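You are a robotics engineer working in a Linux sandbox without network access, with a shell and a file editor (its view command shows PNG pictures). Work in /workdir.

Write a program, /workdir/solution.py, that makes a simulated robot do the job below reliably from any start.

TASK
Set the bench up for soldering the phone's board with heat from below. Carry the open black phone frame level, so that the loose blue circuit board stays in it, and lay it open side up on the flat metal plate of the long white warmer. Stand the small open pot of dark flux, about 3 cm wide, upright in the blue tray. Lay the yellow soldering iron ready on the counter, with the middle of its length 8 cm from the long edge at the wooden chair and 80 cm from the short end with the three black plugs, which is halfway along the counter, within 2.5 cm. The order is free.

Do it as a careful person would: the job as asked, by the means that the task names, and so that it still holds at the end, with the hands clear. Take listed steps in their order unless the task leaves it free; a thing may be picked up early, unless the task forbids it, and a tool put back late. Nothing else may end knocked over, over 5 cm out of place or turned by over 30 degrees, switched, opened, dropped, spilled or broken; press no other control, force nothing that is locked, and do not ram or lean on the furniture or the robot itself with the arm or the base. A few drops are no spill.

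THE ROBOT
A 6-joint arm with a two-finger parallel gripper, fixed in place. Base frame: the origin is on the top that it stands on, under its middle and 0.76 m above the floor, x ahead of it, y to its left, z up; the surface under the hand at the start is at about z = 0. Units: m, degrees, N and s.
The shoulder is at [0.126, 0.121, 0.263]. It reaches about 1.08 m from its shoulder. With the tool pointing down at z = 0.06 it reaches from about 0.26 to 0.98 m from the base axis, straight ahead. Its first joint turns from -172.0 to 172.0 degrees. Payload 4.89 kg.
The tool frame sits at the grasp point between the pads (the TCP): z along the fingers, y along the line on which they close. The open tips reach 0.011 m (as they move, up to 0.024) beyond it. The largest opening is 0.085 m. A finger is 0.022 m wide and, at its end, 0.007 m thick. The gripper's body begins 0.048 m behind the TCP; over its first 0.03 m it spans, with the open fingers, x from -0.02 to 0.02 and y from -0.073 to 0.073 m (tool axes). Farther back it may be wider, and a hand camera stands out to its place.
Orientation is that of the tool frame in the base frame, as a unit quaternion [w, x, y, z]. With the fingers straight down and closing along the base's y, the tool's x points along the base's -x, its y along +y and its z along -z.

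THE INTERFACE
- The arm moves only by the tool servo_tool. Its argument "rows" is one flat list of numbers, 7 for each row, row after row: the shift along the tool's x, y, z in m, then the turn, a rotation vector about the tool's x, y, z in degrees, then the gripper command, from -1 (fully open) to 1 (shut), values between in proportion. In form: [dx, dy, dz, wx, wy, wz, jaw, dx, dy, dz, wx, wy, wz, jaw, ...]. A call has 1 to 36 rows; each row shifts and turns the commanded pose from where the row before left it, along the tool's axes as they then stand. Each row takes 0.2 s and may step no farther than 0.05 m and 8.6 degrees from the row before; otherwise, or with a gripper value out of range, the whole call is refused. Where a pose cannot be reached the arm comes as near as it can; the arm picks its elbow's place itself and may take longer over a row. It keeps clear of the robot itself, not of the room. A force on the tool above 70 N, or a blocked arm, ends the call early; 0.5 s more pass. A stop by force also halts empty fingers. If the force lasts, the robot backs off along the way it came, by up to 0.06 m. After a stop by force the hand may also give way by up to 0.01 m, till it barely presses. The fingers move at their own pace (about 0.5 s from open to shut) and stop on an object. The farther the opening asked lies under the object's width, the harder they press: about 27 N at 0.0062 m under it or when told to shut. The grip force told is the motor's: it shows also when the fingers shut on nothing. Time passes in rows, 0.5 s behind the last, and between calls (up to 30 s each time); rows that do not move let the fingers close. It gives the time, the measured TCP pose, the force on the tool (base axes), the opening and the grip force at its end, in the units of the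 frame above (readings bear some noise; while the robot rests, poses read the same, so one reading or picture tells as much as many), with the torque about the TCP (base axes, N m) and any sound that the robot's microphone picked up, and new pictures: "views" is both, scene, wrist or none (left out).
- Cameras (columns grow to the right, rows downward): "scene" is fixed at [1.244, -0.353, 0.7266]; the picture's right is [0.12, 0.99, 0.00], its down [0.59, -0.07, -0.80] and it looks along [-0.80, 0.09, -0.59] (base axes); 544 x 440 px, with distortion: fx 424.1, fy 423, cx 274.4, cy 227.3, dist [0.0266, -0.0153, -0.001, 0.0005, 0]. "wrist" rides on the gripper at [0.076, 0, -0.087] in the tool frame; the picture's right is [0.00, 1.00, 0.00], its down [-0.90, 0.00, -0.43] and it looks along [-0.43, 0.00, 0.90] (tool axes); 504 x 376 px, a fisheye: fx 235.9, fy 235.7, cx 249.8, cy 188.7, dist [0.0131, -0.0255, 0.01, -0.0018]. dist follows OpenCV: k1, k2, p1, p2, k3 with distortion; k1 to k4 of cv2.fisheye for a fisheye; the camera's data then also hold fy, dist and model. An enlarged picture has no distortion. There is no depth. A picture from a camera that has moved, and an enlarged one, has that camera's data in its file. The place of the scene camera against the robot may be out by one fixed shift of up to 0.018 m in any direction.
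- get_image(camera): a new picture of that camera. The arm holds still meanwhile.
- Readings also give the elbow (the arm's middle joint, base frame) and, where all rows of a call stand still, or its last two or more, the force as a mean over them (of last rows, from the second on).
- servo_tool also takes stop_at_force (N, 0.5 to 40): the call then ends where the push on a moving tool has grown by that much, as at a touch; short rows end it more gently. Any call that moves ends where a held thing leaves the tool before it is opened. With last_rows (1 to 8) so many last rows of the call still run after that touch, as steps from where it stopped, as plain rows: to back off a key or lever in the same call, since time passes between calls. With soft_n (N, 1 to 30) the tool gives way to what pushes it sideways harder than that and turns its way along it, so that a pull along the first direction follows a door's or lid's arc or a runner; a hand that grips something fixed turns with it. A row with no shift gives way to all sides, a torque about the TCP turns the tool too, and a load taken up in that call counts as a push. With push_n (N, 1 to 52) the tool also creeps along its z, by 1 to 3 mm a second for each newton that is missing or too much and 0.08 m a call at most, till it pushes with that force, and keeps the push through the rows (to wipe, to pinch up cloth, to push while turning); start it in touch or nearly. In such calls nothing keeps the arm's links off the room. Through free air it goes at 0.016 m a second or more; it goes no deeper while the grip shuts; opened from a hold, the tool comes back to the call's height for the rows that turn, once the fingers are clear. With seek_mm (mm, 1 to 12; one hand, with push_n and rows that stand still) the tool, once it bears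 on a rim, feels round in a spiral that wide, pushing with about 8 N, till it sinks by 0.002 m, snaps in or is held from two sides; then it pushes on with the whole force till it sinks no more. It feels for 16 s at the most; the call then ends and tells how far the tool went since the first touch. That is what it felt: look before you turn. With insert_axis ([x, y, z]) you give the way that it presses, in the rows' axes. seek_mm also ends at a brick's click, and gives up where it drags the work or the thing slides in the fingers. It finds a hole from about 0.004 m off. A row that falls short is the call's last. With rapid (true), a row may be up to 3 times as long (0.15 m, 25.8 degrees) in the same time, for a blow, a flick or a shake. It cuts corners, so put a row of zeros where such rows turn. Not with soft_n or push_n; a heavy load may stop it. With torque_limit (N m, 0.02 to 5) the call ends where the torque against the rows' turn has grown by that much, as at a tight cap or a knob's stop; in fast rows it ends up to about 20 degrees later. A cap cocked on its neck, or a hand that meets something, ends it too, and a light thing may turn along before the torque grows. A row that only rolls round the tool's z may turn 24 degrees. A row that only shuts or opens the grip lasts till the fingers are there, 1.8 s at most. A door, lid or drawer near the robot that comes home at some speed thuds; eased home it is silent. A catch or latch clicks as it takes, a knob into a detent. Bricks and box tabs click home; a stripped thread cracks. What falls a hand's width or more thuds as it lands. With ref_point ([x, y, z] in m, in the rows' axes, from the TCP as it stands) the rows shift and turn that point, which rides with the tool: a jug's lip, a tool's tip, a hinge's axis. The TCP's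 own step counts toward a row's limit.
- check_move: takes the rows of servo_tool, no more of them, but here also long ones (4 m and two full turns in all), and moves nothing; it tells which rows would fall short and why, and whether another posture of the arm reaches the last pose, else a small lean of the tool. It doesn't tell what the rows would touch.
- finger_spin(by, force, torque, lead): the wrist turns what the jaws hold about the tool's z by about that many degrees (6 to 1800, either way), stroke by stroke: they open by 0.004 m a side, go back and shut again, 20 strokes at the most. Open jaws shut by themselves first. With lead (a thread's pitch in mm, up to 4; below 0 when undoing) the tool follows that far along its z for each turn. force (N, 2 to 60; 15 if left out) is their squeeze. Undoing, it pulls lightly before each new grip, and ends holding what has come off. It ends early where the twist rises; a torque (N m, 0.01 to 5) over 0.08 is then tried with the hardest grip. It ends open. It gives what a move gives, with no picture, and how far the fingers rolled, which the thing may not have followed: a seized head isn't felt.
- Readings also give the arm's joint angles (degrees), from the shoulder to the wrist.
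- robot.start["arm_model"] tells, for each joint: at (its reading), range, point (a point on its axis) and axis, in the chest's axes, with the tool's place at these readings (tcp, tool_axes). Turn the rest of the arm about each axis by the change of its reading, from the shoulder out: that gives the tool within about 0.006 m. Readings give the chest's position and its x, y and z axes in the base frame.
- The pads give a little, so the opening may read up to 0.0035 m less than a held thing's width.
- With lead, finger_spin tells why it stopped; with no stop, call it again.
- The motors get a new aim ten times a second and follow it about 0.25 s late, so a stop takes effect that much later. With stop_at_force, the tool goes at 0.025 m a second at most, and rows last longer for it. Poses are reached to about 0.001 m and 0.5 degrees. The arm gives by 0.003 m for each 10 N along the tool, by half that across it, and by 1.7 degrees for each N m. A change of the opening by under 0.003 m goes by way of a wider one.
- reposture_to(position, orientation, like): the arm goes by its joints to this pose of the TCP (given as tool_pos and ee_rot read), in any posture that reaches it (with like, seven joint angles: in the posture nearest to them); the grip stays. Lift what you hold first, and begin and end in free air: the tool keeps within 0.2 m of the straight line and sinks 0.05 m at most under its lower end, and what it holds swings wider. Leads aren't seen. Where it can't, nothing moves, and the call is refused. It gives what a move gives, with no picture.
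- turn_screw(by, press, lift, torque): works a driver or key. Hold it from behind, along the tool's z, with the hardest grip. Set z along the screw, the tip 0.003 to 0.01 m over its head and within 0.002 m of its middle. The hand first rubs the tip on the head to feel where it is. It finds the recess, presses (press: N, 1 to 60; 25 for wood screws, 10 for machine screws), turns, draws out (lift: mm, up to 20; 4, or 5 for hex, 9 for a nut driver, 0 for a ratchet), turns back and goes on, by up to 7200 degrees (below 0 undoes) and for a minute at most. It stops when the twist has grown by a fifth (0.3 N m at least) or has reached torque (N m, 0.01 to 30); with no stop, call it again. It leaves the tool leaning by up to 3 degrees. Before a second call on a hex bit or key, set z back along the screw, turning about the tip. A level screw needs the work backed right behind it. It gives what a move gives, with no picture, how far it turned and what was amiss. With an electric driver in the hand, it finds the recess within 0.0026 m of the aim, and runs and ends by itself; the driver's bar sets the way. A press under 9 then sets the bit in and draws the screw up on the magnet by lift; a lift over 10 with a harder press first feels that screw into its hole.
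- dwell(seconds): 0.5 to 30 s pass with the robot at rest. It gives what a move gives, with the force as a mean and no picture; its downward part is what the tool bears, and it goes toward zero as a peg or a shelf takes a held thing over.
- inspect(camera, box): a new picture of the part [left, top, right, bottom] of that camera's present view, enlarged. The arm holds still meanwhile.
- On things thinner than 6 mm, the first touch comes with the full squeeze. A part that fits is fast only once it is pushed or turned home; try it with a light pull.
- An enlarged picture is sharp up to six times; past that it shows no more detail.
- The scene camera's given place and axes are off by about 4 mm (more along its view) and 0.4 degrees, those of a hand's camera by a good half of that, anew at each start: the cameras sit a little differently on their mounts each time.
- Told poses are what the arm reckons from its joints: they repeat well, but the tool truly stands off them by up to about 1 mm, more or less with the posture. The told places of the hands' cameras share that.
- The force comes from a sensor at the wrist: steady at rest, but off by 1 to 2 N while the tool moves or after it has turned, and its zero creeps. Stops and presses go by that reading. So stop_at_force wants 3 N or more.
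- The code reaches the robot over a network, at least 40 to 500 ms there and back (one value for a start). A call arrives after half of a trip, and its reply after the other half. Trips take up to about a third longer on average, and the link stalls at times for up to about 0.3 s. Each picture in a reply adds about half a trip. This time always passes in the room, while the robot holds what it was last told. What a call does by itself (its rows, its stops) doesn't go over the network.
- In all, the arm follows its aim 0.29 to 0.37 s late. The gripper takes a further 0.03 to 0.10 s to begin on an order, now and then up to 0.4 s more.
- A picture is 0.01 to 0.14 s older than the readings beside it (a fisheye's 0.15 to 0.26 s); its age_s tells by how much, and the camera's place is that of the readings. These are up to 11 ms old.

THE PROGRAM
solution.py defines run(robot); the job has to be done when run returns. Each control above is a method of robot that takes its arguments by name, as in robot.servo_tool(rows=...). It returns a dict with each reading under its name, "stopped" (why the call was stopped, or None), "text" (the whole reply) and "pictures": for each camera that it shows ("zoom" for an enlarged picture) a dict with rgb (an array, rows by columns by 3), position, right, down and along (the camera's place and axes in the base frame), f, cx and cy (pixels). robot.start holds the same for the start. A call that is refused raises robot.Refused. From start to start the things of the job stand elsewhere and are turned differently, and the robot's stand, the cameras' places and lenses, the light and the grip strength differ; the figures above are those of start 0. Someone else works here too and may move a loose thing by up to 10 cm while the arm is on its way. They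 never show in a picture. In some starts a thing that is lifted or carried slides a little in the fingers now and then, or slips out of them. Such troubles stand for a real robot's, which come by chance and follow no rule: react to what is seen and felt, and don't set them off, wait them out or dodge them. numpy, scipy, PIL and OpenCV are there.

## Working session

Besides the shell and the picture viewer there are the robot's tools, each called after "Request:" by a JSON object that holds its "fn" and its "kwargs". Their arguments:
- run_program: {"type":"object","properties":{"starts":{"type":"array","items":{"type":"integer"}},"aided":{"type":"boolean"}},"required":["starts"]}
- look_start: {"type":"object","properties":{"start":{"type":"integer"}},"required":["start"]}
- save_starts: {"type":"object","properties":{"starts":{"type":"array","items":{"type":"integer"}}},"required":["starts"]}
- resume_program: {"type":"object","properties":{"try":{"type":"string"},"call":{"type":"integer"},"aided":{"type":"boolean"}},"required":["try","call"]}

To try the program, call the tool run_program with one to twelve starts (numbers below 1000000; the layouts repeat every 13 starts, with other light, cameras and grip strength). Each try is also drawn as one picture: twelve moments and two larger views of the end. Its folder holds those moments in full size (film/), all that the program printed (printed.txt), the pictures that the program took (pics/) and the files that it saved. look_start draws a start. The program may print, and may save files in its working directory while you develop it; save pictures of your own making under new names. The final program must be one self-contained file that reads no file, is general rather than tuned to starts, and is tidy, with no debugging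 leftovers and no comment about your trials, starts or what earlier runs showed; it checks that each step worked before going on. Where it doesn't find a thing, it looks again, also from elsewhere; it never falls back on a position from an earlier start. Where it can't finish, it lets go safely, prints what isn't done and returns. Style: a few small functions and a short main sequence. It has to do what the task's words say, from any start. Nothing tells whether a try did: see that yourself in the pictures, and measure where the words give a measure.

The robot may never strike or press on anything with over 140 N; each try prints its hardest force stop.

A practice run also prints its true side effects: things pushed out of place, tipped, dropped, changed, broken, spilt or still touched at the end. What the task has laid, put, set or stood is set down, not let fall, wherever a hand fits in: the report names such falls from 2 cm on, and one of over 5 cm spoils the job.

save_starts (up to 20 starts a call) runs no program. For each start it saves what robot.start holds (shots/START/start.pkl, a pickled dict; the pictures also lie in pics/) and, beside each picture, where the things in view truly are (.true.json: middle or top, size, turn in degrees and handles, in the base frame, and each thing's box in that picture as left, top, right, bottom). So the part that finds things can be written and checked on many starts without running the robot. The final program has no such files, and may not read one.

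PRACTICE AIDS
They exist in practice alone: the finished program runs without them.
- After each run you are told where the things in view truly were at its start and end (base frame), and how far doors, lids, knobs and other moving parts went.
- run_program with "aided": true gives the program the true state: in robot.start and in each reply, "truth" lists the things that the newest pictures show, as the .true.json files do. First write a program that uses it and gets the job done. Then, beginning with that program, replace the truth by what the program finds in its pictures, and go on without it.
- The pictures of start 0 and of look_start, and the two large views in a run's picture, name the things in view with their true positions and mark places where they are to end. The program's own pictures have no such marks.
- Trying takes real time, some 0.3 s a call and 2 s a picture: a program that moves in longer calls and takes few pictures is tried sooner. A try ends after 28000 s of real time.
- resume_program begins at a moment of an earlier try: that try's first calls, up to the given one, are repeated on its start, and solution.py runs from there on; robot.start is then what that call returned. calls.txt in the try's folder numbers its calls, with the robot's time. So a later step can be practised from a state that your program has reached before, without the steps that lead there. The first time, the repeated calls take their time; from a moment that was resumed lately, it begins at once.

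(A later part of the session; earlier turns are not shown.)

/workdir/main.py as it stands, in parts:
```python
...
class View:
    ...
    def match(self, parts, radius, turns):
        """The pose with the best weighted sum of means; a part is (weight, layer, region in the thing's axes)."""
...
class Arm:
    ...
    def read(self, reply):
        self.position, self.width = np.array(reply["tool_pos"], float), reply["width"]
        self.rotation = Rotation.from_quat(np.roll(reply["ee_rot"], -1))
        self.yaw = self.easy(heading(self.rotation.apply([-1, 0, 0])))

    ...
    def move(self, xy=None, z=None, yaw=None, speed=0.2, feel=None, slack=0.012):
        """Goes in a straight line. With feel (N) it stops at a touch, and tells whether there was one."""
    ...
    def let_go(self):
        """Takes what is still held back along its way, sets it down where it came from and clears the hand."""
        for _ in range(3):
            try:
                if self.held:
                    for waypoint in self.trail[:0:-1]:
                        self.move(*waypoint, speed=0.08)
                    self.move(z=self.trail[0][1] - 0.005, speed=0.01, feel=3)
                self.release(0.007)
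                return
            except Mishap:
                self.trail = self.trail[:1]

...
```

```bash
cd /workdir && cat devwrap.py && cat lg.sh && cat rep.py && ls runs | tail -20 && python rep.py 022
```

```text
# ---- development wrapper ----
import pickle, sys, traceback
_run = run
class _Proxy:
    def __init__(s, robot): s.r = robot; s.start = robot.start; s.Refused = robot.Refused; s.log = open('log.txt', 'w'); s.n = 0; s.truth = {}; s.pics = []
    def __getattr__(s, name):
        def call(**kw):
            r = getattr(s.r, name)(**kw); s.n += 1
            for t in r.get('truth') or []: s.truth[t['name']] = t
            if name == 'servo_tool':
                who = '<'.join(f.name for f in traceback.extract_stack()[-2:-8:-1] if f.name not in ('send', '<genexpr>', 'complete', '<listcomp>', 'run'))
                st = ' '.join(f"{k.split()[-1]}{t.get('centre', t.get('top'))}{t['yaw']:.0f}/{t.get('tilt', '')}" for t in r.get('truth') or [] for k in [t['name']] if k in ('small flux pot', 'blue parts tray', 'yellow soldering iron', 'phone frame', 'blue circuit board'))
                print(s.n, f"t{r['time']}", who, r['tool_pos'], 'w', r['width'], 'F', r['contact_force'], (r['stopped'] or '')[:110], r.get('sound') or '', st, file=s.log, flush=True)
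            return r
        return call
def run(robot):
    p = _Proxy(robot); g = globals()
    def logged(f):
        def inner(picture, *a):
            out = f(picture, *a)
            print('   ', p.n, f.__name__, *[np.round(v, 4) if v is not None else v for v in (out if isinstance(out, tuple) else [out])], file=p.log, flush=True)
            p.pics.append(dict(n=p.n, f=f.__name__, picture=picture, args=[tuple(v) if isinstance(v, tuple) else v for v in a], out=tuple(out) if isinstance(out, tuple) else out, truth=dict(p.truth)))
            return out
        return inner
    for k in ('PANEL', 'FRAME', 'TRAY', 'POT', 'IRON'): g[k] = g[k]._replace(find=logged(g[k].find))
    for k in ('find_frame', 'find_panel', 'find_tray', 'find_edge', 'find_corner'): g[k] = logged(g[k])
    try: _run(p)
    finally: pickle.dump(p.pics, open('finds.pkl', 'wb'))
#!/bin/bash
# lg.sh run [grep pattern]
sed -E 's/stopped in row ([0-9]+): the force on the tool changed by as much as was asked; the commanded pose? ?.{0,22}/TOUCH /; s/ F \[[^]]*\]//; s/, /,/g; s/move<//; s/ +/ /g' runs/$1/log.txt | grep -E "${2:-.}" | cut -c1-${3:-200}
import sys,glob,pickle,re,numpy as np
for d in sorted(glob.glob(f'runs/{sys.argv[1]}*')):
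    L=open(d+'/log.txt').read().split('\n'); ev=[]; prev={}; tilt=0
    for l in L:
        m=re.match(r'(\d+) t([\d.]+) (\S+) (\[.*?\]) w ([\d.]+)',l)
        if not m: continue
        who=m[3]; w=float(m[5])
        if 'take' in who: ev.append(f"take{w*1000:.1f}@{eval(m[4])[2]*1000:.1f}")
        if 'lower' in who and 'force on the tool changed' in l: ev.append(f"t{eval(m[4])[2]*1000:.1f}")
        elif 'stopped' in l or 'ended' in l: ev.append(f"[{m[1]} {who[5:20]} {l[l.index(']',l.index(' F '))+1:][:70]}]")
        for k,c,y,t in re.findall(r'(pot|tray|iron|frame|board)(\[.*?\])(-?\d+)/(\d*)',l):
            c=np.array(eval(c))
            if k in prev and np.linalg.norm(c-prev[k])>0.006 and w>0.04 and k!='board': ev.append(f"<{m[1]} {k} moved {np.linalg.norm(c-prev[k]):.3f} {who[5:30]}>")
            if t and int(t)>3: ev.append(f"({m[1]} {k} tilt{t})")
            prev[k]=c
    print(d[5:],' '.join(ev))
016_start0
017_start1
017_start2
017_start3
017_start4
017_start5
017_start6
018_start8
019_start8
020_start8
021_start10
021_start11
021_start12
021_start8
021_start9
022_start21
022_start22
022_start23
022_start24
022_start25
022_start21 take21.5@25.9 t25.9 t26.4 take8.0@26.6 t92.6 take30.5@38.0 t39.6 take21.5@26.1 t25.9
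022_start22 take21.6@25.9 t26.1 t27.5 take7.5@27.8 t27.6 take8.1@28.0 t94.3 take30.4@37.0 t41.4 take21.6@25.4 t25.8
022_start23 take21.5@26.9 t26.8 t27.1 take8.1@27.3 t93.6 take30.0@36.8 t41.0 take21.1@26.1 t26.6
022_start24 take21.6@25.3 t25.6 t26.5 take8.0@26.7 t92.9 take30.4@37.8 t41.3 take21.6@26.2 t26.3
022_start25 take21.7@25.7 t25.9 t26.6 take7.7@26.9 t92.9 take30.4@37.4 t41.2 take21.7@25.7 t25.6
```

```bash
cd /workdir && ./lg.sh 022_start22 "." 170 | sed -n 30,110p; cat runs/022_start22/printed.txt; ls runs/022_start22 runs/022_start22/film; sed -n 322,340p main.py
```

```text
19 t36.8 look<calibrate [0.6975,0.0778,0.199] w 0.0853 
 21 find_panel [0.6667 0.0489] 45.0649 0.9457
22 t43.2 look<calibrate [0.6356,0.0155,0.1987] w 0.0853 
 24 find_panel [0.6652 0.0462] 45.2012 0.9354
25 t47.2 look<look<locate [0.6968,0.0162,0.1979] w 0.0853 
 27 find_panel [0.6644 0.0481] 45.1522 0.9484
28 t49.5 look<look<frame_job [0.7813,0.1045,0.2144] w 0.0853 
 30 find_frame [0.674 0.1285] 48.0196 0.7713
31 t54.1 look<look<locate [0.4687,-0.3294,0.1538] w 0.0853 
 33 find_iron [ 0.4353 -0.298 ] -103.2082 0.9153
34 t55.9 look<look<locate [0.4705,-0.4502,0.1495] w 0.0853 
 36 find_frame [ 0.4377 -0.4188] 44.0022 1.2758
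37 t58.6 look<look<locate [0.466,-0.3288,0.1534] w 0.0853 
 39 find_iron [ 0.4356 -0.2979] -103.1633 0.9147
40 t61.3 reach<lay_iron<free_frame [0.4406,-0.2782,0.1539] w 0.0452 
41 t62.9 reach<lay_iron<free_frame [0.4399,-0.2787,0.0766] w 0.0452 
42 t65.9 reach<lay_iron [0.4396,-0.2789,0.026] w 0.0452 
43 t67.5 grip<take<lay_iron<free_frame<frame_job [0.4396,-0.2789,0.0259] w 0.0216 
44 t69.2 carry<lay_iron<free_frame [0.4401,-0.2787,0.0555] w 0.0216 
45 t70.6 carry<lay_iron<free_frame [0.4174,-0.2707,0.0561] w 0.0216 
46 t72.4 lower<lay_iron<free_frame [0.4173,-0.2704,0.0359] w 0.0216 
47 t74.6 lower<lay_iron<free_frame [0.4172,-0.2704,0.0261] w 0.0216 TOUCH 
48 t76.2 grip<release<lay_iron<free_frame<frame_job [0.4171,-0.2704,0.026] w 0.0411 
49 t77.8 release<lay_iron<free_frame [0.417,-0.2701,0.0558] w 0.0411 
50 t79.2 release<lay_iron<free_frame [0.4174,-0.2706,0.1496] w 0.0411 
51 t81.8 look<look<locate [0.4402,-0.32,0.1542] w 0.0853 
 53 find_iron [ 0.4094 -0.2871] -114.8027 0.9186
54 t83.8 look<look<locate [0.4686,-0.4494,0.1498] w 0.0853 
 56 find_frame [ 0.438 -0.4188] 44.1071 1.299
57 t88.3 reach<frame_job [0.4461,-0.4643,0.1484] w 0.0185 
58 t89.9 reach<frame_job [0.4459,-0.4643,0.0866] w 0.0185 
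59 t92.9 reach<frame_job [0.4457,-0.464,0.0357] w 0.0185 
60 t93.9 lower<frame_job [0.4458,-0.4639,0.0356] w 0.0185 
61 t97.1 lower<frame_job [0.4459,-0.4639,0.0275] w 0.0185 TOUCH 
62 t98.7 grip<frame_job [0.4459,-0.4639,0.0276] w 0.0125 
63 t100.3 grip<take<frame_job [0.4459,-0.4639,0.0278] w 0.0075 
64 t101.9 carry<frame_job [0.4459,-0.464,0.0353] w 0.0075 
65 t103.5 carry<frame_job [0.4459,-0.4641,0.0607] w 0.0 
66 t105.2 grip<release<let_go [0.446,-0.4641,0.0607] w 0.0081 
67 t106.8 release<let_go [0.446,-0.4639,0.0906] w 0.0081 
68 t108.0 release<let_go [0.4459,-0.4636,0.1498] w 0.0081 
69 t111.4 look<look<locate [0.6937,0.0188,0.1966] w 0.0853 
 71 find_panel [0.6645 0.0481] 45.0394 0.9272
72 t113.6 look<look<frame_job [0.782,0.1035,0.215] w 0.0853 
 74 find_frame [0.6738 0.1282] 47.9409 0.7691
75 t118.2 look<look<locate [0.4417,-0.3186,0.1515] w 0.0853 
 77 find_iron [ 0.4094 -0.2876] -114.819 0.9094
78 t120.2 look<look<locate [0.47,-0.4493,0.1493] w 0.0853 
 80 find_frame [ 0.4406 -0.423 ] 44.7908 1.3112
81 t124.7 reach<frame_job [0.4474,-0.4695,0.1497] w 0.0179 
82 t126.3 reach<frame_job [0.4474,-0.47,0.0868] w 0.0179 
83 t129.4 reach<frame_job [0.4475,-0.47,0.036] w 0.0179 
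84 t130.4 lower<frame_job [0.4475,-0.4699,0.0359] w 0.0179 
85 t133.3 lower<frame_job [0.4475,-0.47,0.0276] w 0.0179 TOUCH 
86 t134.9 grip<frame_job [0.4475,-0.4699,0.0278] w 0.0125 
87 t136.6 grip<take<frame_job [0.4475,-0.4699,0.028] w 0.0081 
88 t138.4 carry<frame_job [0.4476,-0.4701,0.0349] w 0.0081 
89 t140.0 carry<frame_job [0.4472,-0.4699,0.0612] w 0.0081 
90 t144.4 carry<frame_job [0.6228,-0.1557,0.0599] w 0.0081 
91 t146.2 carry<frame_job [0.6225,-0.1564,0.1152] w 0.0081 
92 t149.9 carry<frame_job [0.7585,0.0877,0.1147] w 0.0081 
93 t151.3 lower<frame_job [0.7579,0.0869,0.1022] w 0.0081 
94 t153.4 lower<frame_job [0.7582,0.0882,0.0943] w 0.0081 TOUCH 
95 t155.0 grip<release<frame_job [0.7583,0.0883,0.0943] w 0.0148 
96 t156.6 release<frame_job [0.7582,0.0885,0.1241] w 0.0148 
97 t157.6 release<frame_job [0.7582,0.0877,0.1499] w 0.0148 
98 t160.9 look<look<locate [0.6953,0.0182,0.1989] w 0.0848 
 100 find_panel [0.6646 0.0478] 45.0448 0.949
101 t163.1 look<look<frame_job [0.7823,0.1038,0.2145] w 0.0848 
 103 find_frame [0.752 0.1349] 45.8258 1.3726
104 t166.9 look<look<locate [0.7662,-0.1983,0.1538] w 0.0848 
 106 find_tray [ 0.7332 -0.1677] 144 1.1375
107 t171.1 look<look<locate [0.4103,-0.5775,0.1914] w 0.0848 
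 109 find_pot [ 0.3761 -0.5436] 0 0.8989
110 t172.7 reach<pot_job [0.3762,-0.5432,0.1897] w 0.0549 
111 t174.7 reach<pot_job [0.3761,-0.5434,0.0876] w 0.0549 
112 t177.8 reach<pot_job [0.3762,-0.5433,0.037] w 0.0549 
113 t179.4 grip<take<pot_job [0.3762,-0.5432,0.037] w 0.0304 
114 t181.0 carry<pot_job [0.3758,-0.5442,0.067] w 0.0304 
115 t182.2 carry<pot_job [0.3558,-0.5236,0.0668] w 0.0304 
116 t186.0 carry<tray_ahead<pot_job [0.6632,-0.2657,0.0674] w 0.0304 
Trouble with the phone frame on the warmer's plate: it slipped out of the fingers.
All done.
runs/022_start22:
calls.txt
film
film.png
finds.pkl
log.txt
pics
printed.txt
solution.py

runs/022_start22/film:
00_0s.png
01_33s.png
02_49s.png
03_68s.png
04_88s.png
05_100s.png
06_120s.png
07_137s.png
08_163s.png
09_193s.png
10_215s.png
11_251s.png

    def grip(self, opening):
        self.opening = opening
        self.send(np.zeros((3, 6)))

    def reach(self, xy, z, yaw, opening):
        """Brings the empty hand down to a place, feeling for anything in the way."""
        self.opening = opening
        self.move(xy, yaw=yaw)
        self.move(z=z + 0.05, speed=0.1)
        if not any(not self.move(xy, z, speed=0.025, feel=4) for _ in range(2)):
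            raise Mishap("the fingers met something on the way down")

    def lower(self, z, leeway, speed=0.01):
        """Lowers the hand until it is borne, which has to be at z or at most leeway above."""
        xy = self.target[0]
        self.move(xy, min(self.position[2], z + 0.01), speed=0.025, feel=3)
        for _ in range(2):
            if not self.move(xy, z - 0.005, speed=speed, feel=3):
```

Request:
{"fn": "run_program", "kwargs": {"starts": [22,26,27,28,29,30], "aided": true}}

```text
start 22: the program ran to its end; ended at 222 s after 144 calls; force stops 0; side effects: none; picture: runs/023_start22/film.png
truly, at the start (base frame, m): phone frame middle [0.438, -0.417, 0.003], turned 43.0 degrees; warming plate top [0.754, 0.134, 0.066], turned 45.0 degrees; small flux pot middle [0.375, -0.542, 0.024], turned -86.0 degrees; blue parts tray top [0.733, -0.166, 0.003], turned 143.0 degrees; yellow soldering iron middle [0.435, -0.295, 0.011], turned -104.0 degrees; repair counter top [0.375, -0.417, 0.0], turned 45.0 degrees; blue circuit board middle [0.424, -0.423, 0.004], turned 41.0 degrees; silver precision screwdriver middle [0.361, -0.234, 0.005], turned 63.0 degrees; burnt brown sponge middle [0.31, -0.368, 0.01]; brass wool middle [0.281, -0.339, 0.025], turned 47.0 degrees; metal shield plate middle [0.582, -0.193, 0.005], turned 7.0 degrees; teal phone middle [0.664, -0.302, 0.004], turned 35.0 degrees; black speaker module middle [0.316, -0.412, 0.002], turned 58.0 degrees; grey iron stand middle [0.269, -0.331, 0.039], turned 47.0 degrees; black back cover middle [0.564, -0.18, 0.003], turned 7.0 degrees; glass screen guard middle [0.568, -0.186, 0.001], turned -16.0 degrees
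truly, at the end (base frame, m): phone frame middle [0.752, 0.134, 0.069], turned 46.0 degrees; warming plate top [0.754, 0.134, 0.066], turned 45.0 degrees; small flux pot middle [0.733, -0.168, 0.028], turned -80.0 degrees; blue parts tray top [0.733, -0.166, 0.003], turned 143.0 degrees; yellow soldering iron middle [0.489, -0.386, 0.011], turned -110.0 degrees; repair counter top [0.375, -0.417, 0.0], turned 45.0 degrees; tiny port board middle [0.384, -0.403, 0.001], turned 45.0 degrees; burnt flux crumb middle [0.382, -0.36, 0.001], turned 60.0 degrees; teal phone middle [0.664, -0.302, 0.004], turned 35.0 degrees; burnt brown sponge middle [0.31, -0.368, 0.01]; black speaker module middle [0.316, -0.412, 0.002], turned 58.0 degrees; brass wool middle [0.281, -0.339, 0.025], turned 47.0 degrees; metal shield plate middle [0.582, -0.193, 0.005], turned 7.0 degrees; green charging board middle [0.29, -0.414, 0.001], turned 77.0 degrees; silver precision screwdriver middle [0.361, -0.234, 0.005], turned 63.0 degrees; glass screen guard middle [0.568, -0.186, 0.001], turned -16.0 degrees
truly, parts that move: warmer key slides from 0 (shut) to 2 (open) mm: -0 at the start, -0 to -0 on the way, -0 at the end; phone side key slides from 0 (shut) to 1 (open) mm: -0 at the start, -0 to -0 on the way, -0 at the end; iron switch turns from -12 (shut) to 12 (open) degrees: -12 at the start, -12 to -12 on the way, -12 at the end; light switch turns from -12 (shut) to 12 (open) degrees: 12 at the start, 12 to 12 on the way, 12 at the end; bath start key slides from 0 (shut) to 2 (open) mm: -0 at the start, -0 to -0 on the way, -0 at the end; bath lid turns from 0 (shut) to 100 (open) degrees: -0 at the start, -0 to -0 on the way, -0 at the end
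All done.

start 26: the program ran to its end; ended at 218 s after 144 calls; force stops 0; side effects: none; picture: runs/023_start26/film.png
truly, at the start (base frame, m): phone frame middle [0.368, -0.488, 0.003], turned 43.0 degrees; warming plate top [0.683, 0.064, 0.066], turned 45.0 degrees; small flux pot middle [0.192, -0.75, 0.024], turned -86.0 degrees; blue parts tray top [0.745, -0.135, 0.003], turned 145.0 degrees; yellow soldering iron middle [0.365, -0.366, 0.011], turned -104.0 degrees; repair counter top [0.304, -0.488, 0.0], turned 45.0 degrees; silver precision screwdriver middle [0.29, -0.304, 0.005], turned 63.0 degrees; blue circuit board middle [0.353, -0.493, 0.004], turned 41.0 degrees; tiny port board middle [0.313, -0.474, 0.001], turned 45.0 degrees; brass wool middle [0.21, -0.409, 0.025], turned 47.0 degrees; burnt brown sponge middle [0.24, -0.439, 0.01]; grey iron stand middle [0.198, -0.401, 0.039], turned 47.0 degrees; metal shield plate middle [0.512, -0.264, 0.005], turned 7.0 degrees; black back cover middle [0.493, -0.251, 0.003], turned 7.0 degrees; glass screen guard middle [0.497, -0.256, 0.001], turned -16.0 degrees; black speaker module middle [0.245, -0.483, 0.002], turned 58.0 degrees
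truly, at the end (base frame, m): phone frame middle [0.68, 0.065, 0.069], turned 46.0 degrees; small flux pot middle [0.746, -0.135, 0.028], turned -86.0 degrees; blue parts tray top [0.745, -0.135, 0.003], turned 145.0 degrees; yellow soldering iron middle [0.416, -0.459, 0.011], turned -111.0 degrees; repair counter top [0.304, -0.488, 0.0], turned 45.0 degrees; tiny port board middle [0.313, -0.474, 0.001], turned 45.0 degrees; burnt flux crumb middle [0.311, -0.431, 0.001], turned 60.0 degrees; teal phone middle [0.593, -0.373, 0.004], turned 35.0 degrees; burnt brown sponge middle [0.24, -0.439, 0.01]; black speaker module middle [0.245, -0.483, 0.002], turned 58.0 degrees; brass wool middle [0.21, -0.409, 0.025], turned 47.0 degrees; metal shield plate middle [0.512, -0.264, 0.005], turned 7.0 degrees; green charging board middle [0.22, -0.484, 0.001], turned 77.0 degrees; silver precision screwdriver middle [0.29, -0.304, 0.005], turned 63.0 degrees; glass screen guard middle [0.497, -0.256, 0.001], turned -16.0 degrees; black back cover middle [0.493, -0.251, 0.003], turned 7.0 degrees
truly, parts that move: bath lid turns from 0 (shut) to 100 (open) degrees: -0 at the start, -0 to -0 on the way, -0 at the end; warmer key slides from 0 (shut) to 2 (open) mm: -0 at the start, -0 to -0 on the way, -0 at the end; phone side key slides from 0 (shut) to 1 (open) mm: -0 at the start, -0 to -0 on the way, -0 at the end; bath start key slides from 0 (shut) to 2 (open) mm: -0 at the start, -0 to -0 on the way, -0 at the end
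All done.

start 27: the program ran to its end; ended at 219 s after 144 calls; force stops 0; side effects: none; picture: runs/023_start27/film.png
truly, at the start (base frame, m): phone frame middle [0.368, -0.488, 0.003], turned 43.0 degrees; warming plate top [0.683, 0.063, 0.066], turned 45.0 degrees; small flux pot middle [0.225, -0.584, 0.024], turned -52.0 degrees; blue parts tray top [0.703, -0.17, 0.003], turned -160.0 degrees; yellow soldering iron middle [0.365, -0.366, 0.011], turned -104.0 degrees; repair counter top [0.304, -0.488, 0.0], turned 45.0 degrees; warmer key middle [0.612, -0.043, 0.056], slid to -0.0 (shut 0.0, open 0.002); white wall charger middle [0.5, -0.18, 0.011], turned 30.0 degrees; steel pry rod middle [0.564, -0.132, 0.003], turned 27.0 degrees; metal shield plate middle [0.512, -0.264, 0.005], turned 7.0 degrees; white wipes box middle [0.516, -0.089, 0.009], turned 23.0 degrees; black back cover middle [0.493, -0.251, 0.003], turned 7.0 degrees; striped tape roll middle [0.455, -0.132, 0.009], turned 45.0 degrees; glass screen guard middle [0.497, -0.256, 0.001], turned -16.0 degrees; blue parts tray middle [0.703, -0.17, 0.008], turned -160.0 degrees; battery charger middle [0.439, -0.036, 0.012], turned 45.0 degrees
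truly, at the end (base frame, m): phone frame middle [0.681, 0.064, 0.069], turned 45.0 degrees; warming plate top [0.683, 0.063, 0.066], turned 45.0 degrees; small flux pot middle [0.702, -0.17, 0.028], turned -52.0 degrees; blue parts tray top [0.703, -0.17, 0.003], turned -160.0 degrees; yellow soldering iron middle [0.416, -0.46, 0.011], turned -111.0 degrees; repair counter top [0.304, -0.488, 0.0], turned 45.0 degrees; tiny port board middle [0.313, -0.474, 0.001], turned 45.0 degrees; burnt flux crumb middle [0.311, -0.431, 0.001], turned 60.0 degrees; teal phone middle [0.593, -0.373, 0.004], turned 35.0 degrees; burnt brown sponge middle [0.24, -0.439, 0.01]; black speaker module middle [0.245, -0.483, 0.002], turned 58.0 degrees; brass wool middle [0.21, -0.41, 0.025], turned 47.0 degrees; green charging board middle [0.22, -0.484, 0.001], turned 77.0 degrees; metal shield plate middle [0.512, -0.264, 0.005], turned 7.0 degrees; silver precision screwdriver middle [0.29, -0.304, 0.005], turned 63.0 degrees; glass screen guard middle [0.497, -0.256, 0.001], turned -16.0 degrees
truly, parts that move: warmer key slides from 0 (shut) to 2 (open) mm: -0 at the start, -0 to -0 on the way, -0 at the end; bath lid turns from 0 (shut) to 100 (open) degrees: -0 at the start, -0 to -0 on the way, -0 at the end; phone side key slides from 0 (shut) to 1 (open) mm: -0 at the start, -0 to -0 on the way, -0 at the end; bath start key slides from 0 (shut) to 2 (open) mm: -0 at the start, -0 to -0 on the way, -0 at the end
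All done.

start 28: the program ran to its end; ended at 233 s after 144 calls; force stops 0; side effects: none; picture: runs/023_start28/film.png
truly, at the start (base frame, m): phone frame middle [0.332, -0.523, 0.003], turned 43.0 degrees; warming plate top [0.648, 0.028, 0.066], turned 45.0 degrees; small flux pot middle [0.221, -0.572, 0.024], turned 82.0 degrees; blue parts tray top [0.75, -0.146, 0.003], turned -63.0 degrees; yellow soldering iron middle [0.329, -0.401, 0.011], turned -104.0 degrees; repair counter top [0.269, -0.523, 0.0], turned 45.0 degrees; metal shield plate middle [0.476, -0.299, 0.005], turned 7.0 degrees; black back cover middle [0.458, -0.286, 0.003], turned 7.0 degrees; silver precision screwdriver middle [0.255, -0.34, 0.005], turned 63.0 degrees; glass screen guard middle [0.462, -0.292, 0.001], turned -16.0 degrees; blue circuit board middle [0.318, -0.529, 0.004], turned 41.0 degrees; tiny port board middle [0.278, -0.509, 0.001], turned 45.0 degrees; white wall charger middle [0.465, -0.215, 0.011], turned 30.0 degrees; brass wool middle [0.175, -0.445, 0.025], turned 47.0 degrees; teal phone middle [0.558, -0.408, 0.004], turned 35.0 degrees; burnt brown sponge middle [0.204, -0.475, 0.01]
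truly, at the end (base frame, m): phone frame middle [0.645, 0.028, 0.069], turned 46.0 degrees; warming plate top [0.648, 0.028, 0.066], turned 45.0 degrees; small flux pot middle [0.749, -0.146, 0.028], turned 79.0 degrees; blue parts tray top [0.75, -0.146, 0.003], turned -63.0 degrees; yellow soldering iron middle [0.38, -0.494, 0.011], turned -111.0 degrees; repair counter top [0.269, -0.523, 0.0], turned 45.0 degrees; tiny port board middle [0.278, -0.509, 0.001], turned 45.0 degrees; burnt flux crumb middle [0.276, -0.466, 0.001], turned 60.0 degrees; teal phone middle [0.558, -0.408, 0.004], turned 35.0 degrees; burnt brown sponge middle [0.204, -0.475, 0.01]; black speaker module middle [0.21, -0.518, 0.002], turned 58.0 degrees; brass wool middle [0.175, -0.445, 0.025], turned 47.0 degrees; green charging board middle [0.184, -0.52, 0.001], turned 77.0 degrees; metal shield plate middle [0.476, -0.299, 0.005], turned 7.0 degrees; silver precision screwdriver middle [0.255, -0.34, 0.005], turned 63.0 degrees; glass screen guard middle [0.462, -0.292, 0.001], turned -16.0 degrees
truly, parts that move: warmer key slides from 0 (shut) to 2 (open) mm: -0 at the start, -0 to -0 on the way, -0 at the end; bath lid turns from 0 (shut) to 100 (open) degrees: -0 at the start, -0 to -0 on the way, -0 at the end; phone side key slides from 0 (shut) to 1 (open) mm: -0 at the start, -0 to -0 on the way, -0 at the end; bath start key slides from 0 (shut) to 2 (open) mm: -0 at the start, -0 to -0 on the way, -0 at the end
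All done.

start 29: the program ran to its end; ended at 229 s after 144 calls; force stops 0; side effects: none; picture: runs/023_start29/film.png
truly, at the start (base frame, m): phone frame middle [0.403, -0.452, 0.003], turned 43.0 degrees; warming plate top [0.718, 0.099, 0.066], turned 45.0 degrees; small flux pot middle [0.31, -0.574, 0.024], turned 28.0 degrees; blue parts tray top [0.806, -0.057, 0.003], turned -62.0 degrees; yellow soldering iron middle [0.4, -0.331, 0.011], turned -104.0 degrees; repair counter top [0.339, -0.453, 0.0], turned 45.0 degrees; blue circuit board middle [0.388, -0.458, 0.004], turned 41.0 degrees; tiny port board middle [0.349, -0.439, 0.001], turned 45.0 degrees; black speaker module middle [0.28, -0.448, 0.002], turned 58.0 degrees; burnt brown sponge middle [0.275, -0.404, 0.01]; brass wool middle [0.245, -0.374, 0.025], turned 47.0 degrees; green charging board middle [0.255, -0.449, 0.001], turned 77.0 degrees; yellow cord middle [0.276, -0.616, 0.007]; grey iron stand middle [0.234, -0.366, 0.039], turned 47.0 degrees; silver precision screwdriver middle [0.326, -0.269, 0.005], turned 63.0 degrees; black antenna cover middle [0.201, -0.428, 0.002], turned 18.0 degrees
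truly, at the end (base frame, m): phone frame middle [0.717, 0.099, 0.069], turned 45.0 degrees; warming plate top [0.718, 0.099, 0.066], turned 45.0 degrees; small flux pot middle [0.805, -0.057, 0.028], turned 28.0 degrees; blue parts tray top [0.806, -0.057, 0.003], turned -62.0 degrees; yellow soldering iron middle [0.453, -0.424, 0.011], turned -110.0 degrees; repair counter top [0.339, -0.453, 0.0], turned 45.0 degrees; tiny port board middle [0.349, -0.439, 0.001], turned 45.0 degrees; burnt flux crumb middle [0.347, -0.395, 0.001], turned 60.0 degrees; teal phone middle [0.629, -0.338, 0.004], turned 35.0 degrees; burnt brown sponge middle [0.275, -0.404, 0.01]; black speaker module middle [0.28, -0.448, 0.002], turned 58.0 degrees; brass wool middle [0.245, -0.374, 0.025], turned 47.0 degrees; green charging board middle [0.255, -0.449, 0.001], turned 77.0 degrees; metal shield plate middle [0.547, -0.229, 0.005], turned 7.0 degrees; silver precision screwdriver middle [0.326, -0.269, 0.005], turned 63.0 degrees; glass screen guard middle [0.532, -0.221, 0.001], turned -16.0 degrees
truly, parts that move: iron switch turns from -12 (shut) to 12 (open) degrees: -12 at the start, -12 to -12 on the way, -12 at the end; light switch turns from -12 (shut) to 12 (open) degrees: 12 at the start, 12 to 12 on the way, 12 at the end; warmer key slides from 0 (shut) to 2 (open) mm: -0 at the start, -0 to -0 on the way, -0 at the end; phone side key slides from 0 (shut) to 1 (open) mm: -0 at the start, -0 to -0 on the way, -0 at the end; bath start key slides from 0 (shut) to 2 (open) mm: -0 at the start, -0 to -0 on the way, -0 at the end; bath lid turns from 0 (shut) to 100 (open) degrees: -0 at the start, -0 to -0 on the way, -0 at the end
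All done.

start 30: the program ran to its end; ended at 216 s after 144 calls; force stops 0; side effects: none; picture: runs/023_start30/film.png
truly, at the start (base frame, m): phone frame middle [0.332, -0.452, 0.003], turned 43.0 degrees; warming plate top [0.648, 0.099, 0.066], turned 45.0 degrees; small flux pot middle [0.223, -0.595, 0.024], turned 50.0 degrees; blue parts tray top [0.659, -0.146, 0.003], turned 60.0 degrees; yellow soldering iron middle [0.329, -0.331, 0.011], turned -104.0 degrees; repair counter top [0.269, -0.453, 0.0], turned 45.0 degrees; warmer key middle [0.576, -0.008, 0.056], slid to -0.0 (shut 0.0, open 0.002); blue parts tray middle [0.659, -0.146, 0.008], turned 60.0 degrees; steel pry rod middle [0.528, -0.097, 0.003], turned 27.0 degrees; screen warmer middle [0.624, 0.076, 0.033], turned 45.0 degrees; white wipes box middle [0.481, -0.054, 0.009], turned 23.0 degrees; white wall charger middle [0.465, -0.144, 0.011], turned 30.0 degrees; striped tape roll middle [0.419, -0.097, 0.009], turned 45.0 degrees; bath start key middle [0.392, 0.093, 0.072], slid to -0.0 (shut 0.0, open 0.002); metal shield plate middle [0.476, -0.228, 0.005], turned 7.0 degrees; bath lid middle [0.452, 0.184, 0.103], turned to -0.0 degrees (shut 0.0, open 100.0)
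truly, at the end (base frame, m): phone frame middle [0.646, 0.099, 0.069], turned 45.0 degrees; small flux pot middle [0.659, -0.146, 0.028], turned 51.0 degrees; blue parts tray top [0.659, -0.146, 0.003], turned 60.0 degrees; yellow soldering iron middle [0.381, -0.425, 0.011], turned -110.0 degrees; repair counter top [0.269, -0.453, 0.0], turned 45.0 degrees; tiny port board middle [0.278, -0.438, 0.001], turned 45.0 degrees; burnt flux crumb middle [0.276, -0.395, 0.001], turned 60.0 degrees; teal phone middle [0.558, -0.338, 0.004], turned 35.0 degrees; burnt brown sponge middle [0.204, -0.404, 0.01]; black speaker module middle [0.21, -0.448, 0.002], turned 58.0 degrees; brass wool middle [0.175, -0.374, 0.025], turned 47.0 degrees; green charging board middle [0.184, -0.449, 0.001], turned 77.0 degrees; metal shield plate middle [0.476, -0.228, 0.005], turned 7.0 degrees; silver precision screwdriver middle [0.255, -0.269, 0.005], turned 63.0 degrees; glass screen guard middle [0.462, -0.221, 0.001], turned -16.0 degrees; black back cover middle [0.458, -0.216, 0.003], turned 7.0 degrees
truly, parts that move: warmer key slides from 0 (shut) to 2 (open) mm: -0 at the start, -0 to -0 on the way, -0 at the end; bath start key slides from 0 (shut) to 2 (open) mm: -0 at the start, -0 to -0 on the way, -0 at the end; bath lid turns from 0 (shut) to 100 (open) degrees: -0 at the start, -0 to -0 on the way, -0 at the end; phone side key slides from 0 (shut) to 1 (open) mm: -0 at the start, -0 to -0 on the way, -0 at the end
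All done.
```

```bash
cd /workdir && python rep.py 023; ./lg.sh 023_start22 "frame_job" 260 | sed -n 1,60p | grep -E "take|carry|lower|grip"
```

```text
023_start22 take21.6@25.7 t25.6 t27.4 take7.5@27.7 t94.4 take30.4@36.4 t38.4 take21.6@26.8 (119 iron tilt4) (120 iron tilt5) (121 iron tilt4) t26.9
023_start26 take21.6@26.3 t26.3 t26.7 take7.7@27.0 t92.9 take30.4@36.9 t40.9 take21.6@26.5 t26.5
023_start27 take21.6@25.7 t25.8 t26.7 take7.6@27.0 t93.2 take30.0@36.9 t41.0 take21.2@26.9 t26.7
023_start28 take21.6@25.6 t25.9 t26.5 take7.7@26.9 (68 frame tilt6) (68 board tilt6) (69 frame tilt4) (69 board tilt4) t93.5 take30.5@36.7 t36.3 take21.1@25.7 t25.8
023_start29 take21.6@26.3 t26.2 t26.5 take7.6@26.9 t93.0 take30.5@37.2 t41.3 take21.6@26.5 t26.5
023_start30 take21.5@26.0 t25.8 t27.1 take7.9@27.5 t93.5 take30.4@38.0 t42.1 take21.5@25.8 t25.9
43 t69.5 grip<take<lay_iron<free_frame<frame_job [0.44,-0.2784,0.0257] w 0.0216 frame[0.438,-0.417,0.003]43/0 pot[0.375,-0.542,0.024]-86/0 tray[0.733,-0.166,0.003]143/ iron[0.435,-0.295,0.011]-104/2 board[0.424,-0.423,0.004]41/0
48 t78.4 grip<release<lay_iron<free_frame<frame_job [0.4169,-0.2705,0.0256] w 0.0411 frame[0.438,-0.417,0.003]43/0 pot[0.375,-0.542,0.024]-86/0 tray[0.733,-0.166,0.003]143/ iron[0.409,-0.286,0.011]-115/2 board[0.424,-0.423,0.004]41/0
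60 t96.5 lower<frame_job [0.4463,-0.464,0.0363] w 0.0185 frame[0.438,-0.417,0.003]43/0 pot[0.375,-0.542,0.024]-86/0 tray[0.733,-0.166,0.003]143/ iron[0.409,-0.286,0.011]-115/2 board[0.424,-0.423,0.004]41/0
61 t99.5 lower<frame_job [0.4463,-0.4637,0.0274] w 0.0185 TOUCH me[0.438,-0.417,0.003]43/0 pot[0.375,-0.542,0.024]-86/0 tray[0.733,-0.166,0.003]143/ iron[0.409,-0.286,0.011]-115/2 board[0.424,-0.423,0.004]41/0
62 t101.2 grip<frame_job [0.4463,-0.4637,0.0276] w 0.0125 frame[0.44,-0.419,0.003]43/0 pot[0.375,-0.542,0.024]-86/0 tray[0.733,-0.166,0.003]143/ iron[0.409,-0.286,0.011]-115/2 board[0.426,-0.424,0.004]41/0
63 t102.8 grip<take<frame_job [0.4464,-0.4637,0.0277] w 0.0075 frame[0.439,-0.418,0.003]44/0 pot[0.375,-0.542,0.024]-86/0 tray[0.733,-0.166,0.003]143/ iron[0.409,-0.286,0.011]-115/2 board[0.425,-0.425,0.004]42/0
64 t104.6 carry<frame_job [0.446,-0.4637,0.0351] w 0.0075 frame[0.439,-0.418,0.011]44/1 pot[0.375,-0.542,0.024]-86/0 tray[0.733,-0.166,0.003]143/ iron[0.409,-0.286,0.011]-115/2 board[0.425,-0.424,0.011]42/1
65 t106.2 carry<frame_job [0.446,-0.4637,0.0607] w 0.0075 frame[0.439,-0.418,0.036]44/1 pot[0.375,-0.542,0.024]-86/0 tray[0.733,-0.166,0.003]143/ iron[0.409,-0.286,0.011]-115/2 board[0.425,-0.424,0.036]42/1
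66 t110.6 carry<frame_job [0.6218,-0.1537,0.0596] w 0.0075 frame[0.614,-0.109,0.035]45/0 pot[0.375,-0.542,0.024]-86/0 tray[0.733,-0.166,0.003]143/ iron[0.409,-0.286,0.011]-115/2 board[0.6,-0.115,0.035]43/0 tray[0.733,-0.166,0.008]143/0
67 t112.4 carry<frame_job [0.6215,-0.1543,0.1154] w 0.0075 frame[0.614,-0.109,0.091]45/0 pot[0.375,-0.542,0.024]-86/0 tray[0.733,-0.166,0.003]143/ iron[0.409,-0.286,0.011]-115/2 board[0.6,-0.116,0.091]43/0 tray[0.733,-0.166,0.008]143/0
68 t116.2 carry<frame_job [0.759,0.0899,0.1145] w 0.0075 frame[0.751,0.135,0.088]45/3 pot[0.375,-0.542,0.024]-86/0 tray[0.733,-0.166,0.003]143/ iron[0.409,-0.286,0.011]-115/2 board[0.737,0.128,0.088]43/3
69 t117.6 lower<frame_job [0.7605,0.0894,0.1027] w 0.0075 frame[0.753,0.134,0.076]45/3 pot[0.375,-0.542,0.024]-86/0 tray[0.733,-0.166,0.003]143/ iron[0.409,-0.286,0.011]-115/2 board[0.739,0.128,0.076]43/3
70 t119.7 lower<frame_job [0.7603,0.0891,0.0944] w 0.0075 TOUCH ame[0.752,0.134,0.069]46/0 pot[0.375,-0.542,0.024]-86/0 tray[0.733,-0.166,0.003]143/ iron[0.409,-0.286,0.011]-115/2 board[0.738,0.127,0.07]43/0
71 t121.3 grip<release<frame_job [0.7596,0.0886,0.0943] w 0.0143 frame[0.752,0.134,0.069]46/0 pot[0.375,-0.542,0.024]-86/0 tray[0.733,-0.166,0.003]143/ iron[0.409,-0.286,0.011]-115/2 board[0.738,0.127,0.07]43/0
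```

```bash
cd /workdir && for s in 28 22; do echo == $s; grep -E "pot_job|iron_job" runs/023_start$s/log.txt | grep -E "take|carry|lower|grip" | sed -E 's/frame\[[^ ]*( [^ ]*){2}//; s/stopped in row.{0,100}/TOUCH/' | python -c "
import sys,re
for l in sys.stdin:
    m=re.match(r'(\d+) t([\d.]+) (\S+) (\[.*?\]) w ([\d.]+) F (\[.*?\])',l)
    k='pot' if 'pot_job' in l else 'iron'
    t=re.findall(k+r'(\[.*?\]-?\d+/\d*)',l)
    print(m[1],m[2],m[3][:25],m[4],m[5],m[6],t[:1],'TOUCH' in l)
"; done; ./lg.sh 023_start28 "frame_job" 150 | grep -E "^(6[0-9]|7[01]) "
```

```text
== 28
89 152.3 grip<take<pot_job [0.2218, -0.5717, 0.0367] 0.0305 [0.7, -0.2, -0.5] ['[0.222, -0.572, 0.024]82/0'] False
90 154.0 move<carry<pot_job [0.2227, -0.5712, 0.0675] 0.0305 [0.5, -0.1, -1.0] ['[0.222, -0.571, 0.054]82/0'] False
91 155.4 move<carry<pot_job [0.2626, -0.612, 0.0663] 0.0305 [0.2, 0.3, -0.2] ['[0.262, -0.612, 0.053]82/0'] False
92 160.1 move<carry<tray_ahead<pot [0.6802, -0.244, 0.0678] 0.0305 [0.4, -0.2, -0.3] ['[0.68, -0.244, 0.059]79/0'] False
94 163.3 move<carry<pot_job [0.7488, -0.1458, 0.0667] 0.0305 [0.2, -0.7, -0.2] ['[0.749, -0.146, 0.058]79/0'] False
95 164.9 move<lower<pot_job [0.7492, -0.1455, 0.0499] 0.0305 [0.5, 0.7, -0.4] ['[0.749, -0.146, 0.041]79/0'] False
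96 167.6 move<lower<pot_job [0.7494, -0.1456, 0.0363] 0.0305 [-0.6, -0.3, 0.5] [] True
97 169.2 grip<release<pot_job [0.7495, -0.1456, 0.0363] 0.0504 [-0.6, -0.2, -0.1] ['[0.749, -0.146, 0.028]79/0'] False
118 196.6 grip<take<lay_iron<iron_j [0.3129, -0.3744, 0.0257] 0.0211 [0.6, 0.0, 0.7] ['[0.304, -0.393, 0.011]-114/2'] False
119 198.2 move<carry<lay_iron<iron_ [0.3127, -0.3744, 0.0563] 0.0211 [-0.4, -0.3, -1.1] ['[0.304, -0.392, 0.042]-114/2'] False
120 201.2 move<carry<lay_iron<iron_ [0.3882, -0.4747, 0.0569] 0.0211 [-0.3, -0.3, -0.9] ['[0.381, -0.494, 0.043]-110/2'] False
121 203.1 move<lower<lay_iron<iron_ [0.3873, -0.4761, 0.0358] 0.0211 [-0.3, -0.2, -0.4] ['[0.38, -0.495, 0.021]-110/1'] False
122 205.3 move<lower<lay_iron<iron_ [0.3873, -0.4753, 0.0258] 0.0211 [0.4, 0.0, 0.5] ['[0.38, -0.494, 0.011]-110/2'] True
123 206.9 grip<release<lay_iron<iro [0.3873, -0.4753, 0.0258] 0.0408 [0.4, -0.2, 0.2] ['[0.38, -0.494, 0.011]-111/2'] False
== 22
89 145.7 grip<take<pot_job [0.3767, -0.5426, 0.0364] 0.0304 [-0.3, -0.3, 0.0] ['[0.376, -0.542, 0.024]-86/0'] False
90 147.2 move<carry<pot_job [0.3758, -0.5422, 0.0671] 0.0304 [-0.2, -0.1, -0.9] ['[0.375, -0.542, 0.054]-86/0'] False
91 148.5 move<carry<pot_job [0.3564, -0.5227, 0.067] 0.0304 [-0.3, -0.2, -0.5] ['[0.356, -0.522, 0.054]-86/0'] False
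92 152.1 move<carry<tray_ahead<pot [0.6638, -0.267, 0.0675] 0.0299 [-0.6, -0.1, -0.8] ['[0.663, -0.267, 0.055]-81/0'] False
94 155.2 move<carry<pot_job [0.7332, -0.1681, 0.0666] 0.0299 [-1.0, -0.6, -0.8] ['[0.732, -0.168, 0.056]-80/0'] False
95 156.8 move<lower<pot_job [0.7332, -0.1678, 0.0499] 0.0299 [0.5, 0.8, 0.3] ['[0.732, -0.168, 0.039]-80/1'] False
96 159.1 move<lower<pot_job [0.7335, -0.1679, 0.0384] 0.0299 [0.0, 0.0, 0.5] [] True
97 160.7 grip<release<pot_job [0.7335, -0.1679, 0.0384] 0.0504 [0.2, 0.2, 0.1] ['[0.733, -0.168, 0.028]-80/0'] False
118 188.2 grip<take<lay_iron<iron_j [0.417, -0.2704, 0.0268] 0.0216 [-0.3, 0.2, 2.0] ['[0.409, -0.286, 0.011]-115/2'] False
119 189.6 move<carry<lay_iron<iron_ [0.4169, -0.2703, 0.0558] 0.0216 [0.0, -0.4, -1.0] ['[0.409, -0.286, 0.04]-114/4'] False
120 192.6 move<carry<lay_iron<iron_ [0.4962, -0.3701, 0.0562] 0.0216 [-0.8, 0.1, -0.8] ['[0.49, -0.386, 0.041]-110/5'] False
121 194.4 move<lower<lay_iron<iron_ [0.4954, -0.3698, 0.0355] 0.0216 [1.0, -0.5, 0.5] ['[0.489, -0.386, 0.02]-109/4'] False
122 196.6 move<lower<lay_iron<iron_ [0.4956, -0.3701, 0.0269] 0.0216 [-0.1, -0.2, 0.5] ['[0.489, -0.386, 0.011]-110/2'] True
123 198.2 grip<release<lay_iron<iro [0.4956, -0.37, 0.0268] 0.0411 [-0.4, -0.2, -0.3] ['[0.489, -0.386, 0.011]-110/2'] False
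60 t101.3 lower<frame_job [0.3399,-0.5677,0.0359] w 0.0175 frame[0.332,-0.523,0.003]43/0 pot[0.221,-0.572,0.024]82/0 tray[0.75,-0.146,0.003]-63/ iron[
61 t104.5 lower<frame_job [0.3398,-0.568,0.0265] w 0.0175 TOUCH me[0.332,-0.523,0.003]43/0 pot[0.221,-0.572,0.024]82/0 tray[0.75,-0.146,0.003]-63/ iro
62 t106.1 grip<frame_job [0.3398,-0.568,0.0267] w 0.0115 frame[0.334,-0.525,0.003]44/0 pot[0.221,-0.572,0.024]82/0 tray[0.75,-0.146,0.003]-63/ iron[0.
63 t107.8 grip<take<frame_job [0.3398,-0.5681,0.0269] w 0.0077 frame[0.332,-0.524,0.003]44/0 pot[0.221,-0.572,0.024]82/0 tray[0.75,-0.146,0.003]-63/ i
64 t109.6 carry<frame_job [0.3398,-0.5677,0.0347] w 0.0077 frame[0.332,-0.523,0.011]44/0 pot[0.221,-0.572,0.024]82/0 tray[0.75,-0.146,0.003]-63/ iron[
65 t111.2 carry<frame_job [0.3401,-0.5684,0.0596] w 0.0077 frame[0.332,-0.524,0.036]45/1 pot[0.221,-0.572,0.024]82/0 tray[0.75,-0.146,0.003]-63/ iron[
66 t115.7 carry<frame_job [0.5156,-0.2595,0.0591] w 0.0077 frame[0.508,-0.215,0.034]45/2 pot[0.221,-0.572,0.024]82/0 tray[0.75,-0.146,0.003]-63/ iron[
67 t117.5 carry<frame_job [0.5155,-0.2599,0.1148] w 0.0077 frame[0.507,-0.216,0.09]46/2 pot[0.221,-0.572,0.024]82/0 tray[0.75,-0.146,0.003]-63/ iron[0
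68 t121.3 carry<frame_job [0.6542,-0.0158,0.1133] w 0.0079 frame[0.645,0.028,0.084]46/6 pot[0.221,-0.572,0.024]82/0 tray[0.75,-0.146,0.003]-63/ iron[0
69 t122.7 lower<frame_job [0.654,-0.0164,0.1037] w 0.0077 frame[0.645,0.028,0.076]46/4 pot[0.221,-0.572,0.024]82/0 tray[0.75,-0.146,0.003]-63/ iron[0.
70 t125.0 lower<frame_job [0.6534,-0.0165,0.0935] w 0.0077 TOUCH ame[0.645,0.028,0.069]46/0 pot[0.221,-0.572,0.024]82/0 tray[0.75,-0.146,0.003]-63/ ir
71 t126.6 grip<release<frame_job [0.6533,-0.0164,0.0935] w 0.0149 frame[0.645,0.028,0.069]46/0 pot[0.221,-0.572,0.024]82/0 tray[0.75,-0.146,0.003]-63/
```

```bash
cd /workdir && python - <<'E'
s=open('main.py').read()
s=s.replace("if not self.move(xy, z - 0.005, speed=speed, feel=3):","if not self.move(xy, z - 0.012, speed=speed, feel=3):")
s=s.replace("self.move(z=self.trail[0][1] - 0.005, speed=0.01, feel=3)","self.move(z=self.trail[0][1] - 0.012, speed=0.01, feel=3)")
s=s.replace('"""Lowers the hand until it is borne, which has to be at z or at most leeway above."""','"""Lowers the hand until it is borne, which has to be about at z, and at most leeway above."""')
open('main.py','w').write(s)
w=open('devwrap.py').read()
w=w.replace("""r.get('sound') or '', st,""","""r.get('sound') or '', st, 'lean%.1f' % np.degrees(np.arccos(-Rotation.from_quat(np.roll(r['ee_rot'], -1)).apply([0, 0, 1])[2])),""")
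open('devwrap.py','w').write(w)
E
cat main.py devwrap.py > solution.py; diff main.py main_v1.py
```

```text
336c336
<         """Lowers the hand until it is borne, which has to be about at z, and at most leeway above."""
---
>         """Lowers the hand until it is borne, which has to be at z or at most leeway above."""
340c340
<             if not self.move(xy, z - 0.012, speed=speed, feel=3):
---
>             if not self.move(xy, z - 0.005, speed=speed, feel=3):
374c374
<                     self.move(z=self.trail[0][1] - 0.012, speed=0.01, feel=3)
---
>                     self.move(z=self.trail[0][1] - 0.005, speed=0.01, feel=3)
```

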